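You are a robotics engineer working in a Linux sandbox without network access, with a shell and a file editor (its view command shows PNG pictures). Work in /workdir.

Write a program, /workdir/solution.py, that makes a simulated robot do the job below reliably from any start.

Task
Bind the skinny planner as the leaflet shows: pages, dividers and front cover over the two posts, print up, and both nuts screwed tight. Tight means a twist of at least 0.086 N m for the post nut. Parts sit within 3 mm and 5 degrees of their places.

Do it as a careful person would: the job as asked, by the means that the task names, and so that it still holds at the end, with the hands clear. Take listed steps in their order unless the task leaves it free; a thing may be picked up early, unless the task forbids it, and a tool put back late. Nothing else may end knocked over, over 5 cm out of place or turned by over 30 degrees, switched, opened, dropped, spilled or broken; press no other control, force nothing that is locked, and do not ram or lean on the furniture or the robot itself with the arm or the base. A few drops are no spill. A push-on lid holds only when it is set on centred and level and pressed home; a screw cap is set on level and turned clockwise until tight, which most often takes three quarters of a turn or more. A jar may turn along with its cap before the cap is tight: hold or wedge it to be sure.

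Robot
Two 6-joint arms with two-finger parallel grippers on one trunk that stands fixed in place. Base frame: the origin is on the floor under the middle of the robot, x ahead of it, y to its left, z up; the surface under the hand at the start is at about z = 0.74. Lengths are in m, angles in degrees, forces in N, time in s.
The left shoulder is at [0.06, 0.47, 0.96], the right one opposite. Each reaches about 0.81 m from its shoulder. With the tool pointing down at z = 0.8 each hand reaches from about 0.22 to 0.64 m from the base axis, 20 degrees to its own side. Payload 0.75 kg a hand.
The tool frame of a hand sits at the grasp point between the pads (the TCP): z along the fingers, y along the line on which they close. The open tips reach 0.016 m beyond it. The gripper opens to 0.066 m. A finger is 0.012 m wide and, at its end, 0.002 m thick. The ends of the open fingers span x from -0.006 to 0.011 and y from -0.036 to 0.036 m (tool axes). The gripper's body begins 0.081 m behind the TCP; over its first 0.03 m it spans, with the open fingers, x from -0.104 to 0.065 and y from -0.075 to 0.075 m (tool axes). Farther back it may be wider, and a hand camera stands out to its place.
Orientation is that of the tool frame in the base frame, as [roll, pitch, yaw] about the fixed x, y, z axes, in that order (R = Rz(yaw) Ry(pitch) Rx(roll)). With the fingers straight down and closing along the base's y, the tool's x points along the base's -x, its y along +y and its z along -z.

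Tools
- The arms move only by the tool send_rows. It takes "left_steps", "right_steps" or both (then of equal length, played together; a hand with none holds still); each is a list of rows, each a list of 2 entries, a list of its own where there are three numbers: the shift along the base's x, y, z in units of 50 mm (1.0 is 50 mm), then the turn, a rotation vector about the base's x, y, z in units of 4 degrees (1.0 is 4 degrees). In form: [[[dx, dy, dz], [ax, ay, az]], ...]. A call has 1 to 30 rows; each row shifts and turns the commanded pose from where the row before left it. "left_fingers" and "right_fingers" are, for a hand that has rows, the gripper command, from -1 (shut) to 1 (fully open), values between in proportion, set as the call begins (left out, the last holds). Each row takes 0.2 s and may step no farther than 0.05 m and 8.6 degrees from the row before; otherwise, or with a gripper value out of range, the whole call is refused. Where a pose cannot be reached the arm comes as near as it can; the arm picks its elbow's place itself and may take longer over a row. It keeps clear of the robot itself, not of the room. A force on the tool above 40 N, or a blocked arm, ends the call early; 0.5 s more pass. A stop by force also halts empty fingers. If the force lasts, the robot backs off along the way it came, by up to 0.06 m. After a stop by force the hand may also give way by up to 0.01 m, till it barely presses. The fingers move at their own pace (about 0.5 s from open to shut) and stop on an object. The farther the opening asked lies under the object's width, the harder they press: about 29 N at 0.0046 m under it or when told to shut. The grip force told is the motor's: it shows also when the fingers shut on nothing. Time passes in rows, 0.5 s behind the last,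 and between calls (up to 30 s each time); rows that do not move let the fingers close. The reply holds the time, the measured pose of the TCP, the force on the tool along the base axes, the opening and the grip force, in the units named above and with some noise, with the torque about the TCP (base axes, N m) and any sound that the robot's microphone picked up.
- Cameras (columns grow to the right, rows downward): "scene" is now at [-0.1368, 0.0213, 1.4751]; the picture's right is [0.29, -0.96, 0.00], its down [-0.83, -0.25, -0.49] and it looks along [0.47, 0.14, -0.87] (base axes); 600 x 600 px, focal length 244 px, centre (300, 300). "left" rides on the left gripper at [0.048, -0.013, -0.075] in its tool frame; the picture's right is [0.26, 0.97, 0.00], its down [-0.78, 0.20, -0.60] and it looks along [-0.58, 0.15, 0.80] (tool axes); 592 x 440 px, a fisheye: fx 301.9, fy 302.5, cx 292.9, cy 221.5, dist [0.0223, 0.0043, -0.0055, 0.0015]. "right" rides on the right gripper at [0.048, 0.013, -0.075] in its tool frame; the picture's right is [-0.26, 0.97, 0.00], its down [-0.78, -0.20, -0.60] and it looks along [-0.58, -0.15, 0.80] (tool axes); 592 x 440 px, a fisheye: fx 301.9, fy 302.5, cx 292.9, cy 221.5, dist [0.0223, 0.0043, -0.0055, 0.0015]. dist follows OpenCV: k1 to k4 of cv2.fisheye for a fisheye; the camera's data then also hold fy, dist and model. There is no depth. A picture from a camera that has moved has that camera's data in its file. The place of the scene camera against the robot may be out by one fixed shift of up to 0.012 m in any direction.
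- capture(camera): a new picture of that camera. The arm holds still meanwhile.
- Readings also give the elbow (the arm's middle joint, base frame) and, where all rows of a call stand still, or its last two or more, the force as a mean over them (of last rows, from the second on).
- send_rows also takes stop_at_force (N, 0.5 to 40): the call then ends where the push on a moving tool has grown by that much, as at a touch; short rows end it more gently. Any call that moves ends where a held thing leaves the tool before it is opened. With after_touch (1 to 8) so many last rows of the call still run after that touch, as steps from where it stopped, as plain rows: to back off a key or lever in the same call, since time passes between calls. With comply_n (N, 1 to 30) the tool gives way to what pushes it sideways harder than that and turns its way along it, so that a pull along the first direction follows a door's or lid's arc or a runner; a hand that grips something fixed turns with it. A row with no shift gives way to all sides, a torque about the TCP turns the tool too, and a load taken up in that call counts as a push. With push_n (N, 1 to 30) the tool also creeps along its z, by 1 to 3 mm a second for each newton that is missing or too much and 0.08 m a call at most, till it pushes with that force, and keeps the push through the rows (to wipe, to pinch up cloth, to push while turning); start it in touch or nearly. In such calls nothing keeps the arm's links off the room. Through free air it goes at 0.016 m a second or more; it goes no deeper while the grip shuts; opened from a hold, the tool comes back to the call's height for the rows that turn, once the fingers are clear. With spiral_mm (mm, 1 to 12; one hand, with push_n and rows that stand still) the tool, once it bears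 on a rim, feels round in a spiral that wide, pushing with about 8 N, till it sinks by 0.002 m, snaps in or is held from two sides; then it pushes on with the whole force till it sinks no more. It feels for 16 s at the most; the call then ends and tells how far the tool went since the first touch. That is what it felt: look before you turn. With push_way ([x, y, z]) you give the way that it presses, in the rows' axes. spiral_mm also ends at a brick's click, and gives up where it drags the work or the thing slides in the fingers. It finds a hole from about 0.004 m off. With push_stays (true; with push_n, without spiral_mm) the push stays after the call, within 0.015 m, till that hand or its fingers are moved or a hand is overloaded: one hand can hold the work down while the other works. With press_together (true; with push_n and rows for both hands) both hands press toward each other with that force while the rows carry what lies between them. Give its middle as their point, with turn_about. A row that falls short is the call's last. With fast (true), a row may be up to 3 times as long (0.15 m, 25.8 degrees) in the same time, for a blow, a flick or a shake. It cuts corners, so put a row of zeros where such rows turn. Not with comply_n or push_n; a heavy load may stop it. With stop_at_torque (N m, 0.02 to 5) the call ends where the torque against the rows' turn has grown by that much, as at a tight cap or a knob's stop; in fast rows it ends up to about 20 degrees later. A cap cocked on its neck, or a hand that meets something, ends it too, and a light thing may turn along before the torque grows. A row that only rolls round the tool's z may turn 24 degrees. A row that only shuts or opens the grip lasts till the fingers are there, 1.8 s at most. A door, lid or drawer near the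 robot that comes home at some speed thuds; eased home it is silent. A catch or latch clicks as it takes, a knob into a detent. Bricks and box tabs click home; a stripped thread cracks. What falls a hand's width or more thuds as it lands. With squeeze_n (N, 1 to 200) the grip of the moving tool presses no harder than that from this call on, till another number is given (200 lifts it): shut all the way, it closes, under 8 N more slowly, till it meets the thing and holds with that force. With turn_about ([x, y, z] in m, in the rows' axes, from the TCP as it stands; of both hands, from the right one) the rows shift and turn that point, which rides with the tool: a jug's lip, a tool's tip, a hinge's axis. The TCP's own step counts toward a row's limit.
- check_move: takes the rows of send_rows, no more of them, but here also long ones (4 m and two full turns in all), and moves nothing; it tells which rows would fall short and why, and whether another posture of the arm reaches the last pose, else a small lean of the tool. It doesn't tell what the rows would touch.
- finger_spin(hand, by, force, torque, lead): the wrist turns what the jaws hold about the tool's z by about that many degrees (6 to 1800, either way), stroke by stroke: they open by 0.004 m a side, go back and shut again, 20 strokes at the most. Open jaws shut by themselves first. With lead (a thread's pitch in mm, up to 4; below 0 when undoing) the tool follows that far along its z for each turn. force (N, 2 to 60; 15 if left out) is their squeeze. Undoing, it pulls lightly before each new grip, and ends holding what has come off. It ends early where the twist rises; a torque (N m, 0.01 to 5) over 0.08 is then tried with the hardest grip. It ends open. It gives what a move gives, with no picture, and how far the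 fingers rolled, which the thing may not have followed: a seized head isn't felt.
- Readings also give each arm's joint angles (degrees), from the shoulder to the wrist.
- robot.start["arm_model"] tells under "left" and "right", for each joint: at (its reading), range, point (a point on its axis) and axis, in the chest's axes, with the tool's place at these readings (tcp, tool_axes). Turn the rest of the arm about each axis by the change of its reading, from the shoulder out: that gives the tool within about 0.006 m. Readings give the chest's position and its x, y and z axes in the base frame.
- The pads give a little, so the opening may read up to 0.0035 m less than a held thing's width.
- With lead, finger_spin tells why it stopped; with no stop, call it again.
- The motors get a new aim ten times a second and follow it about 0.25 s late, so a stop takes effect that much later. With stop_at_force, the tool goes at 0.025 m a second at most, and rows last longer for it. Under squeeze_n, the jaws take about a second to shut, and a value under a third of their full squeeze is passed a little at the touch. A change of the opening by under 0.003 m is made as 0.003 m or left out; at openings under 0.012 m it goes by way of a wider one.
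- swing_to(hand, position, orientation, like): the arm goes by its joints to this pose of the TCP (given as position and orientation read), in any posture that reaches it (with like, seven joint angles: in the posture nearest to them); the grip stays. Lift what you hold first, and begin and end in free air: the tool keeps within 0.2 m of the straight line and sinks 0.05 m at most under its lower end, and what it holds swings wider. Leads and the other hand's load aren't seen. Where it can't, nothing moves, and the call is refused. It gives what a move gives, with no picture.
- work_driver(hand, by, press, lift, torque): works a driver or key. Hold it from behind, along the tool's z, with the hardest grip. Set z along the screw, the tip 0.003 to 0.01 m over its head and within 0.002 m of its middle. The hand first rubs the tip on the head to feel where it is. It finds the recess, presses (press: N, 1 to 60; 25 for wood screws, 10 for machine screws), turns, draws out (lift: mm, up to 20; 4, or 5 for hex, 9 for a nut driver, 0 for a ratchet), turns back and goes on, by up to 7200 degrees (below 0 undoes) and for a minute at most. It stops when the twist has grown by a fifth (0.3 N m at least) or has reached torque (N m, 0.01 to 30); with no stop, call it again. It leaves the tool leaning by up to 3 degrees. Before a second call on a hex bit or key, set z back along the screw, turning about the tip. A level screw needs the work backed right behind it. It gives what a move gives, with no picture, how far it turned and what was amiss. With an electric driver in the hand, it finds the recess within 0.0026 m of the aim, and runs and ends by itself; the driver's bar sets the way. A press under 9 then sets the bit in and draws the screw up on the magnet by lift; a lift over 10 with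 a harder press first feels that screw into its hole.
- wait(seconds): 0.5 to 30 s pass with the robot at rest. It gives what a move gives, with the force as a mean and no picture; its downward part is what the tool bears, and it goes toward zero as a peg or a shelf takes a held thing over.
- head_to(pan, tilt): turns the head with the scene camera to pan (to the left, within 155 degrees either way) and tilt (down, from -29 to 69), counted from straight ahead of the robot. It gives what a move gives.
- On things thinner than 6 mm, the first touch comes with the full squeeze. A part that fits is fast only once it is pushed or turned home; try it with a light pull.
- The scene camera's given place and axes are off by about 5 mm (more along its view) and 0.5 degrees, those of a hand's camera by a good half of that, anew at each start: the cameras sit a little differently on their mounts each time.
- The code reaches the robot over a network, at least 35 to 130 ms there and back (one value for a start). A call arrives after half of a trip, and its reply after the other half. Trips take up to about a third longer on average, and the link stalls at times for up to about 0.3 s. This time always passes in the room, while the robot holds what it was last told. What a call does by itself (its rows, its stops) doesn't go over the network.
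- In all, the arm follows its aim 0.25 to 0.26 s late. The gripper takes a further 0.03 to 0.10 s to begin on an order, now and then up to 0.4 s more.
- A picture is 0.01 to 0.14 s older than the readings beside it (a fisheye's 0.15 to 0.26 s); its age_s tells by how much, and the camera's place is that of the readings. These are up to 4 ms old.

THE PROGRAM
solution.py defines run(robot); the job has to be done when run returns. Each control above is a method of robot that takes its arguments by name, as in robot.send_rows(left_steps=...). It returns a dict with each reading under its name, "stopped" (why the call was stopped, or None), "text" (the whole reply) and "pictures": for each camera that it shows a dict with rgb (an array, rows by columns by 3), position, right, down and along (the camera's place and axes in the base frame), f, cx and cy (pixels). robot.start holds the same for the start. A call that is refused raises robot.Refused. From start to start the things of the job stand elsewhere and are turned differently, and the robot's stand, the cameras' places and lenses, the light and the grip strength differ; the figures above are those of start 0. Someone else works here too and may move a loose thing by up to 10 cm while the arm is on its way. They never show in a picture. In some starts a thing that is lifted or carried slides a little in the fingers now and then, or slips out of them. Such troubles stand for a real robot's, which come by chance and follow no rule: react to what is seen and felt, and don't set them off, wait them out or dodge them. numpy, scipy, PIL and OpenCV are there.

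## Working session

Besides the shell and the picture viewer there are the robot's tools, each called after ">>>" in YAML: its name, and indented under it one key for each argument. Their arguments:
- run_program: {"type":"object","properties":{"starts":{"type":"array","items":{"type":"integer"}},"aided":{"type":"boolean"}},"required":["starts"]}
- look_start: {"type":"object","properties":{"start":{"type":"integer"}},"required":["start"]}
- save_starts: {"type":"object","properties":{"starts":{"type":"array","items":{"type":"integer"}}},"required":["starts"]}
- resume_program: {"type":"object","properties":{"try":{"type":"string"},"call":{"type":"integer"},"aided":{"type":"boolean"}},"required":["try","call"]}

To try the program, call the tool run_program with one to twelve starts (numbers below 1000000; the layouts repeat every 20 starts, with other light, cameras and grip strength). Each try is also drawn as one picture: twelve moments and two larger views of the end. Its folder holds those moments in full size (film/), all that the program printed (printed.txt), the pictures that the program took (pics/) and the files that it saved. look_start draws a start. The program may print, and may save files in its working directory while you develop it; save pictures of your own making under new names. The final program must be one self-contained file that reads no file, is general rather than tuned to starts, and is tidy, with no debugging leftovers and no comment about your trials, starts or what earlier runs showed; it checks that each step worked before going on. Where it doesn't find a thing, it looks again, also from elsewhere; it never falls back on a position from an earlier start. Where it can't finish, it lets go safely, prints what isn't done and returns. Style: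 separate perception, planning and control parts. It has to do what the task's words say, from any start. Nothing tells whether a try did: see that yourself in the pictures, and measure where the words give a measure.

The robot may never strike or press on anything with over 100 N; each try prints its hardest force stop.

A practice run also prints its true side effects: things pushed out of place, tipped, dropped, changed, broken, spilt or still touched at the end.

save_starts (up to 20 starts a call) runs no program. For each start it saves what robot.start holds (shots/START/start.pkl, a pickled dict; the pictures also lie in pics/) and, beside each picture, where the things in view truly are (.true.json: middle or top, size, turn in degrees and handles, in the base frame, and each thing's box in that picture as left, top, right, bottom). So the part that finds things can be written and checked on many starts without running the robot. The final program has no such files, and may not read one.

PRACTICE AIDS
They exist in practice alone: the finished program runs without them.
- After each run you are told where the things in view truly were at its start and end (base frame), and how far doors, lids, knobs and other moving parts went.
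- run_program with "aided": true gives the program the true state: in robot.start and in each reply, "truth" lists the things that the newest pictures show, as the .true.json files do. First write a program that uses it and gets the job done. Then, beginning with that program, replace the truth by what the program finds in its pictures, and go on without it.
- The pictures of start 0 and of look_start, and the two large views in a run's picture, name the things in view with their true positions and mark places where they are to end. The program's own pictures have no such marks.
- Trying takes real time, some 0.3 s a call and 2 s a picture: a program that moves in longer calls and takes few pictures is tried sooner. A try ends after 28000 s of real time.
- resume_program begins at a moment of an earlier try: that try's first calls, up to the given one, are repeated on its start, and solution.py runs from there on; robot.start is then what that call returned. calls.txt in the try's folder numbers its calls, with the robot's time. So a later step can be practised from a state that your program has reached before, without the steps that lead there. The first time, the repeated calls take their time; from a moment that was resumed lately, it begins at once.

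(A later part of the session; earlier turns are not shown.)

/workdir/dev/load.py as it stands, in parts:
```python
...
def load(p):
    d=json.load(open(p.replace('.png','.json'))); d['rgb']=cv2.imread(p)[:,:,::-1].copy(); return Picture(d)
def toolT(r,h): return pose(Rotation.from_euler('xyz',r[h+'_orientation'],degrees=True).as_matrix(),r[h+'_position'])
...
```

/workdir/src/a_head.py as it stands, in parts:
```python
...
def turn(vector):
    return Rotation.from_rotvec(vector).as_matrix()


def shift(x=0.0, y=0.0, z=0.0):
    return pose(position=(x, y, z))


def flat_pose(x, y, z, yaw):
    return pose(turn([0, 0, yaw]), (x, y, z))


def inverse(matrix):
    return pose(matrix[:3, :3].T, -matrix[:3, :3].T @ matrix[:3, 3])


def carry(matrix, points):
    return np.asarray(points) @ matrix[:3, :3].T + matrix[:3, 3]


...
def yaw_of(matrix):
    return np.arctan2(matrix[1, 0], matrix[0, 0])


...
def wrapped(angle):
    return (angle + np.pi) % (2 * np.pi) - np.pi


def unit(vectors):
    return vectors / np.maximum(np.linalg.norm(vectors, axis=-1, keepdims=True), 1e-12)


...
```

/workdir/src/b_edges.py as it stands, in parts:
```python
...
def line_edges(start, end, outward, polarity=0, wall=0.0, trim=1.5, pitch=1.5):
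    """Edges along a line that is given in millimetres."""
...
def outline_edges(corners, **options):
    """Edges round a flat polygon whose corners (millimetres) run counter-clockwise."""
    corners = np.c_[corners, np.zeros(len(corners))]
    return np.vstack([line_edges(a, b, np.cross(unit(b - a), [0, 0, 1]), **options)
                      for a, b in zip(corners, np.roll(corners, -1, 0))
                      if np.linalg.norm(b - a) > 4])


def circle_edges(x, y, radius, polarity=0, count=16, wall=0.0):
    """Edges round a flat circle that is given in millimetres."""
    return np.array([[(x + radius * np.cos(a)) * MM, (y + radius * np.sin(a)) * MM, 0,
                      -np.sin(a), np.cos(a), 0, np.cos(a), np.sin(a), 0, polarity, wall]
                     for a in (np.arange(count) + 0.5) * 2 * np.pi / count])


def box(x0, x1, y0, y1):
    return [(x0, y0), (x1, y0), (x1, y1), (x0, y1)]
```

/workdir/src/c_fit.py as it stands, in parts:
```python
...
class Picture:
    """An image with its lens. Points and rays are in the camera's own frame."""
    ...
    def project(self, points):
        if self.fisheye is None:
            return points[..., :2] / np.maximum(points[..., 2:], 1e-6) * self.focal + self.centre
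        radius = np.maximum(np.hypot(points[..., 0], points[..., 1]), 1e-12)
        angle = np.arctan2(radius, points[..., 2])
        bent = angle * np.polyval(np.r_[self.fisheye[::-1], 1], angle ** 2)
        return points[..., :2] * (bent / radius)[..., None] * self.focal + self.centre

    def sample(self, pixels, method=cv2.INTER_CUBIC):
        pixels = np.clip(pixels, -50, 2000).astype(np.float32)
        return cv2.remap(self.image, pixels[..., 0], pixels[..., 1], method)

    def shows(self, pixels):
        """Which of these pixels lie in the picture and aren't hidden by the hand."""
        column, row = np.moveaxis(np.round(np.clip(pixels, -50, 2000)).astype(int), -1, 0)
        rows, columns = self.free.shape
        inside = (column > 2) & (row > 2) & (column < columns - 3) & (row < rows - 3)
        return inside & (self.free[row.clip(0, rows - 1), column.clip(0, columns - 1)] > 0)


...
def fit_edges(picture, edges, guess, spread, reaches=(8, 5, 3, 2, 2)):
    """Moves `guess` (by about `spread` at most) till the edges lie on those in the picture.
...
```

View /workdir/m.png

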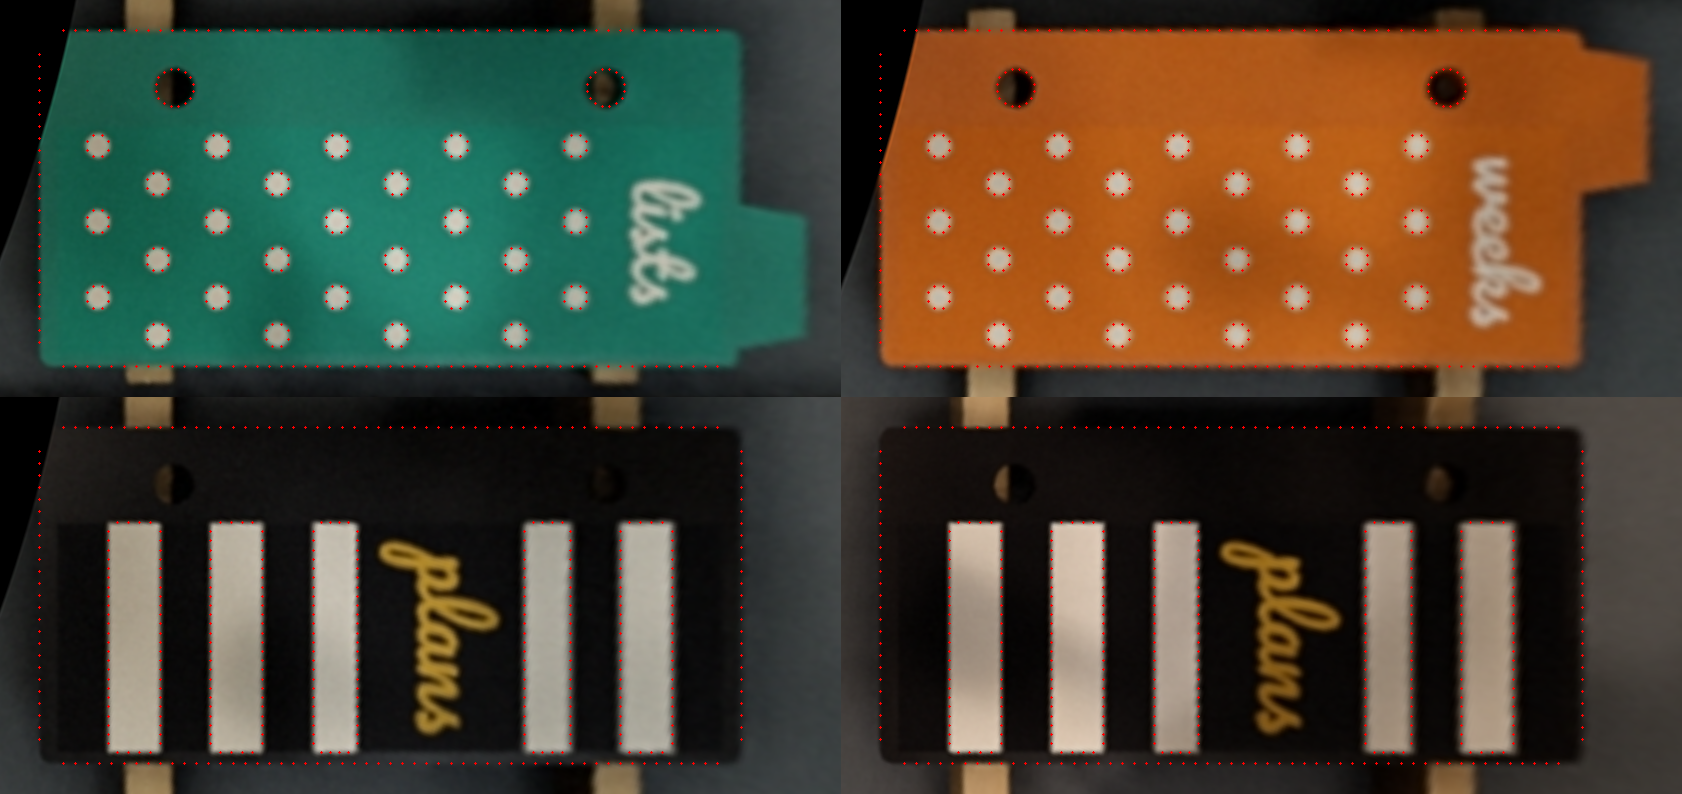

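```bash
cd /workdir
cat >> src/b_edges.py <<'EOF'
TABLE_Z = 0.740
RAIL_Z = 0.758
TRAY_FLOOR_Z = 0.746
POST_TOP = 35 * MM
POSTS = np.array([[-36.0, 18.4, 0], [36.0, 18.4, 0]]) * MM
HOLE_RADIUS = 3.2 * MM
SHEET = box(-58.5, 58.5, -28, 28)
SHEET_WIDTH = 56 * MM

BLACK, CREAM, WHITE = (22, 21, 23), (205, 190, 155), (215, 208, 190)
TRAY_COLOUR, TABLE_COLOUR = (62, 64, 66), (195, 180, 140)


@dataclass(eq=False)
class Part:
    """A part as seen from above: coloured patches to search for and edges to measure by."""
    name: str
    thickness: float
    patches: list
    edges: np.ndarray


def rim_edges(thickness, polarity=0):
    return outline_edges(SHEET, polarity=polarity, wall=thickness, trim=4, pitch=2)


def hole_edges():
    return np.vstack([circle_edges(x, y, HOLE_RADIUS / MM, polarity=-1) for x, y, _ in POSTS / MM])


def page_block(name, colour):
    return Part(name, 5 * MM, [(SHEET, colour)], np.vstack([rim_edges(5 * MM), hole_edges()]))


def divider(name, colour, tab_y):
    tab = [(58.5, tab_y - 12), (69.5, tab_y - 10), (69.5, tab_y + 10), (58.5, tab_y + 12)]
    rim = rim_edges(3 * MM)
    rim = rim[(rim[:, 0] < 58 * MM) | (np.abs(rim[:, 1] - tab_y * MM) > 14 * MM)]
    dots = [circle_edges(-48.73 + 19.9 * (column + row % 2 / 2), 8.75 - 6.31 * row, 1.95, 1, 6)
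            for row in range(6) for column in range(5 - row % 2)]
    return Part(name, 3 * MM, [(SHEET, colour), (tab, colour)], np.vstack([rim, hole_edges(), *dots]))


def printed_cover(name, patches, colour):
    edges = [rim_edges(3 * MM, polarity=-1)] + [outline_edges(p, polarity=1) for p in patches]
    return Part(name, 3 * MM, [(SHEET, BLACK)] + [(p, colour) for p in patches], np.vstack(edges))


STRIPES = [(-47.07, -38.3), (-30.05, -21.27), (-12.89, -5.58), (22.31, 30.05), (38.3, 47.07)]
BACK_COVER = printed_cover("back cover", [box(-55.9, 55.9, -26.25, 12.25)], CREAM)
LEAFLET_ORDER = [
    page_block("note pages", (135, 165, 190)),
    divider("teal divider", (30, 135, 105), -13),
    page_block("week pages", WHITE),
    divider("orange divider", (200, 100, 25), 13),
    page_block("month pages", (205, 130, 145)),
    printed_cover("front cover", [box(*stripe, -26.25, 12.15) for stripe in STRIPES], WHITE),
]

TIP_DEPTH = 16 * MM
FULL_OPENING = 66 * MM
# The outline of a finger's end, in millimetres in the tool frame, from its pad outwards.
FINGER_INNER = [(-15.75, 3.87, -24), (-1.57, 0, 16), (7.6, 0, 16)]
FINGER_OUTER = [(8.2, 2.19, 16), (12.3, 10.54, -4)]


def finger_corners(opening, side):
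    return (np.array(FINGER_INNER + FINGER_OUTER) + [0, opening / MM / 2, 0]) * [1, side, 1]


def finger_edges(opening):
    edges = []
    for side in (1, -1):
        up_inside, far, near, outside, up_outside = finger_corners(opening, side)
        edges += [line_edges(far, near, (0, -side, 0), -1, trim=1, pitch=0.7),
                  line_edges(far, up_inside, (-1, 0, 0), -1, trim=3),
                  line_edges(outside, up_outside, (1, 0, 0), -1, trim=2, pitch=1)]
    return np.vstack(edges)


EOF
cat > src/d_find.py <<'EOF'
def hide_fingers(picture, mount, opening):
    """Marks the two wedges of a hand camera's picture that its fingers fill."""
    for side in (1, -1):
        wedge = picture.project(carry(inverse(mount), finger_corners(opening, side) * MM))
        wedge[0] += 900 * unit(wedge[0] - wedge[1])
        wedge[-1] += 900 * unit(wedge[-1] - wedge[-2])
        cv2.fillPoly(picture.free, [np.round(wedge).astype(np.int32)], 0)
    picture.free = cv2.erode(picture.free, np.ones((7, 7), np.uint8))


def fit_mount(picture, mount, opening):
    """The camera's pose in the tool frame, from where the fingers' ends appear."""
    edges = finger_edges(opening)
    tries = [np.zeros(3), *(2.2 * MM * np.vstack([np.eye(3), -np.eye(3)]))]
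    fits = [fit_edges(picture, edges, shift(*offset) @ inverse(mount), [2 * MM] * 3 + [1e-4] * 3,
                      (9, 6, 4, 2)) for offset in tries]
    best = max(fits, key=lambda fit: fit.support)
    return inverse(best.pose), best.support


def contrast_features(image):
    """Brightness and two hues as logarithms, so that exposure and colour cast only add to them."""
    red, green, blue = np.moveaxis(np.log(np.maximum(np.asarray(image, np.float32), 0) + 25), -1, 0)
    return np.stack([(red + green + blue) / 3, 2 * (red - green), 2 * (blue - green)], -1)


def top_view(picture, camera, z, area, pitch):
    """The picture laid on a level plane; rows run along the base's x, columns along its y."""
    x0, x1, y0, y1 = area
    grid = np.stack([*np.meshgrid(np.arange(x0, x1, pitch), np.arange(y0, y1, pitch), indexing="ij")], -1)
    points = np.concatenate([grid, np.full(grid.shape[:2] + (1,), z)], -1)
    pixels = picture.project(carry(inverse(camera), points))
    return picture.sample(pixels, cv2.INTER_LINEAR), picture.shows(pixels)


def drawn(part, yaw, pitch, ground, margin=10 * MM):
    """The part on a plain ground as a top view would show it, and the area that counts."""
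    fine = 3
    reach = max(np.linalg.norm(patch, axis=1).max() for patch, _ in part.patches) * MM + margin
    half = int(reach / pitch) + 1
    size = (2 * half + 1) * fine
    image = np.full((size, size, 3), ground, np.float32)
    area = np.zeros((size, size), np.float32)
    for patch, colour in part.patches:
        corners = np.array(patch) * MM @ turn([0, 0, yaw])[:2, :2].T / pitch * fine + (size - 1) / 2
        polygon = [np.round(corners[:, ::-1]).astype(np.int32)]
        cv2.fillPoly(image, polygon, colour)
        cv2.fillPoly(area, polygon, 1)
        cv2.polylines(area, polygon, True, 1, int(2 * margin / pitch * fine))
    image, area = (cv2.resize(a, None, fx=1 / fine, fy=1 / fine, interpolation=cv2.INTER_AREA)
                   for a in (image, area))
    return contrast_features(cv2.GaussianBlur(image, (0, 0), 0.8)), area


def search(picture, camera, part, z, area, pitch, yaws, grounds=(TRAY_COLOUR, TABLE_COLOUR), count=3):
    """The likeliest level poses of a part at about height z, as (likeness, pose), best first."""
    image, shown = top_view(picture, camera, z, area, pitch)
    shown = shown.astype(np.float32)
    view = contrast_features(cv2.GaussianBlur(image, (0, 0), 0.6)) * shown[..., None]
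    energy = (view ** 2).sum(2)
    best, best_yaw = np.full(shown.shape, -1.0), np.zeros(shown.shape)

    def under(values, kernel):
        return cv2.filter2D(values, -1, kernel, borderType=cv2.BORDER_CONSTANT)

    for yaw in yaws:
        drawings = [drawn(part, yaw, pitch, ground) for ground in grounds]
        weight = drawings[0][1]
        seen = under(shown, weight) + 1e-3
        means = np.stack([under(view[..., k], weight) / seen for k in range(3)], -1)
        spread = np.maximum(under(energy, weight) - seen * (means ** 2).sum(2), 0)
        for drawing, _ in drawings:
            drawing = drawing - np.average(drawing.reshape(-1, 3), 0, weight.ravel())
            kernel = drawing * weight[..., None]
            product = sum(under(view[..., k], kernel[..., k]) - means[..., k] * under(shown, kernel[..., k])
                          for k in range(3))
            own = (kernel * drawing).sum()
            likeness = product / np.sqrt(own * (spread + 0.1 * own))
            best_yaw[likeness > best] = yaw
            best = np.maximum(best, likeness)
    found = []
    for _ in range(count):
        row, column = np.unravel_index(best.argmax(), best.shape)
        place = flat_pose(area[0] + row * pitch, area[2] + column * pitch, z, best_yaw[row, column])
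        found.append((best[row, column], place))
        cv2.circle(best, (int(column), int(row)), int(25 * MM / pitch), -1, -1)
    return found


EOF
cat > dev/t_scene.py <<'EOF'
exec(open('/workdir/dev/load.py').read())
import time
N={'back cover':'back cover','note pages':'note page block','teal divider':'teal tab divider','week pages':'week page block','orange divider':'orange tab divider','month pages':'month page block','front cover':'striped front cover'}
for s in range(20):
    d=pickle.load(open(f'shots/{s}/start.pkl','rb')); pic=Picture(d['pictures']['scene'])
    T={x['name']:x for f in glob.glob(f'shots/{s}/pics/*.true.json') for x in json.load(open(f))['things']}
    t=time.time(); o=''
    for part in [BACK_COVER]+LEAFLET_ORDER:
        x=T[N[part.name]]
        f=search(pic,pic.pose,part,.743 if part is BACK_COVER else .761,(.14,.62,-.42,.82),.003,np.arange(0,360,10)*DEG,grounds=[TABLE_COLOUR] if part is BACK_COVER else (TRAY_COLOUR, TABLE_COLOUR))
        e=[np.linalg.norm(p[:2,3]-x['centre'][:2])*1e3 for _,p in f]
        o+=' | %.2f %3.0f %4.0f %.2f'%(f[0][0],e[0],wrapped(yaw_of(f[0][1])-(x['yaw']+90)*DEG)/DEG,f[1][0])
    m=[fit_mount(Picture(d['pictures'][h]),inverse(toolT(d,h))@Picture(d['pictures'][h]).pose,.066)[1] for h in ('left','right')]
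    print('%2d'%s,o,np.array(m),'%.1fs'%(time.time()-t))
EOF
python3 dev/t_scene.py
```

```text
 0  | 0.87   9    0 0.85 | 0.81  92    2 0.78 | 0.62  13    5 0.52 | 0.84   6    2 0.67 | 0.62  12    5 0.41 | 0.62   4    2 0.57 | 0.59   6    5 0.50 [0.98 0.96] 16.5s
 1  | 0.70  10   -5 0.68 | 0.79  14  177 0.79 | 0.66   6   -3 0.54 | 0.80  13  177 0.68 | 0.66   1   -3 0.46 | 0.58  13  177 0.53 | 0.62   8   -3 0.43 [1.   0.92] 16.7s
 2  | 0.74  40 -175 0.73 | 0.82   5   -2 0.79 | 0.71   9    3 0.54 | 0.79   4   -2 0.68 | 0.65  10    3 0.45 | 0.61   4   -2 0.51 | 0.66   5    3 0.48 [0.92 0.92] 16.4s
 3  | 0.86  10    2 0.85 | 0.87  76    1 0.85 | 0.71   9    2 0.55 | 0.79  11    1 0.70 | 0.64   8    2 0.43 | 0.57  14    1 0.48 | 0.60   9    2 0.50 [0.93 0.61] 16.5s
 4  | 0.84  10    0 0.83 | 0.84  10   -2 0.81 | 0.63  13    3 0.52 | 0.84  11   -2 0.70 | 0.67   7    3 0.48 | 0.63  10   -2 0.55 | 0.64  13    3 0.48 [0.97 0.85] 16.8s
 5  | 0.82   6   -2 0.81 | 0.83  81    0 0.83 | 0.66   9    5 0.53 | 0.81   5    0 0.69 | 0.63  11    5 0.45 | 0.61   7    0 0.52 | 0.59   5    5 0.50 [0.91 1.  ] 16.7s
 6  | 0.85  10   -1 0.82 | 0.81  19    2 0.80 | 0.68   1   -2 0.53 | 0.81  18    2 0.71 | 0.66   4   -2 0.46 | 0.56  21    2 0.54 | 0.64   7   -2 0.49 [0.72 0.99] 16.6s
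 7  | 0.84  21    0 0.80 | 0.82  77   -3 0.80 | 0.69  11   -5 0.57 | 0.79  21   -3 0.68 | 0.60  15   -5 0.43 | 0.50 162   -3 0.48 | 0.60  17   -5 0.49 [0.94 0.92] 16.1s
 8  | 0.77  12    3 0.77 | 0.82  16   -1 0.82 | 0.69   9    4 0.54 | 0.85  15   -1 0.70 | 0.65  12    4 0.45 | 0.63  17   -1 0.56 | 0.67   8    4 0.49 [0.95 0.99] 16.3s
 9  | 0.80 607   27 0.80 | 0.81  13    0 0.81 | 0.71   6    0 0.54 | 0.80  11    0 0.69 | 0.65   8    0 0.44 | 0.60  14    0 0.52 | 0.62   8    0 0.48 [1.   0.93] 16.3s
10  | 0.80   4   -2 0.79 | 0.82   7    2 0.81 | 0.61   8    3 0.52 | 0.83   7    2 0.70 | 0.67   4    3 0.47 | 0.64   8    2 0.55 | 0.59   9    3 0.50 [1.   0.93] 16.1s
11  | 0.82  17    3 0.81 | 0.81  74   -3 0.80 | 0.63  14    5 0.51 | 0.79  18   -3 0.66 | 0.61  20    5 0.42 | 0.57  21   -3 0.51 | 0.62  14    5 0.49 [0.95 0.95] 16.2s
12  | 0.88  15    3 0.85 | 0.84  20    1 0.81 | 0.72  12    3 0.55 | 0.82  19    1 0.72 | 0.69  13    3 0.48 | 0.58  17    1 0.52 | 0.63  12    3 0.53 [0.99 1.  ] 15.8s
13  | 0.84  48 -176 0.80 | 0.85  14   -1 0.83 | 0.75   9   -3 0.56 | 0.85  15   -1 0.73 | 0.72   7   -3 0.51 | 0.63  12   -1 0.53 | 0.65  16   -3 0.49 [0.98 0.98] 16.1s
14  | 0.78  17    5 0.71 | 0.82  23    1 0.79 | 0.63  10    4 0.54 | 0.84  20    1 0.71 | 0.67  12    4 0.48 | 0.63  23    1 0.56 | 0.60  18    4 0.49 [0.96 0.96] 16.6s
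15  | 0.81   4    4 0.78 | 0.84  85   -1 0.80 | 0.72   5    1 0.56 | 0.85   6   -1 0.67 | 0.72   4    1 0.47 | 0.62   7   -1 0.55 | 0.69   6    1 0.50 [0.97 0.86] 16.7s
16  | 0.85  27  178 0.85 | 0.79  21  176 0.78 | 0.67   9    4 0.52 | 0.80  20  176 0.68 | 0.63  12    4 0.44 | 0.58  22  176 0.52 | 0.62  12    4 0.48 [0.94 0.98] 16.7s
17  | 0.92  15   -1 0.90 | 0.83  75  178 0.83 | 0.74   7   -2 0.54 | 0.82  20  178 0.69 | 0.72   9   -2 0.50 | 0.57  25  178 0.51 | 0.61  13   -2 0.54 [0.43 0.91] 16.4s
18  | 0.87  19   -1 0.87 | 0.82  22  175 0.78 | 0.72  10    3 0.56 | 0.81  20    5 0.70 | 0.73  11    3 0.50 | 0.61  24  175 0.52 | 0.72  16    3 0.50 [0.98 0.99] 16.3s
19  | 0.86   9    4 0.86 | 0.81   5 -179 0.81 | 0.69  16    2 0.52 | 0.85   7 -179 0.73 | 0.70  15    2 0.47 | 0.63   4 -179 0.59 | 0.63  15    2 0.50 [0.95 0.73] 15.9s
```

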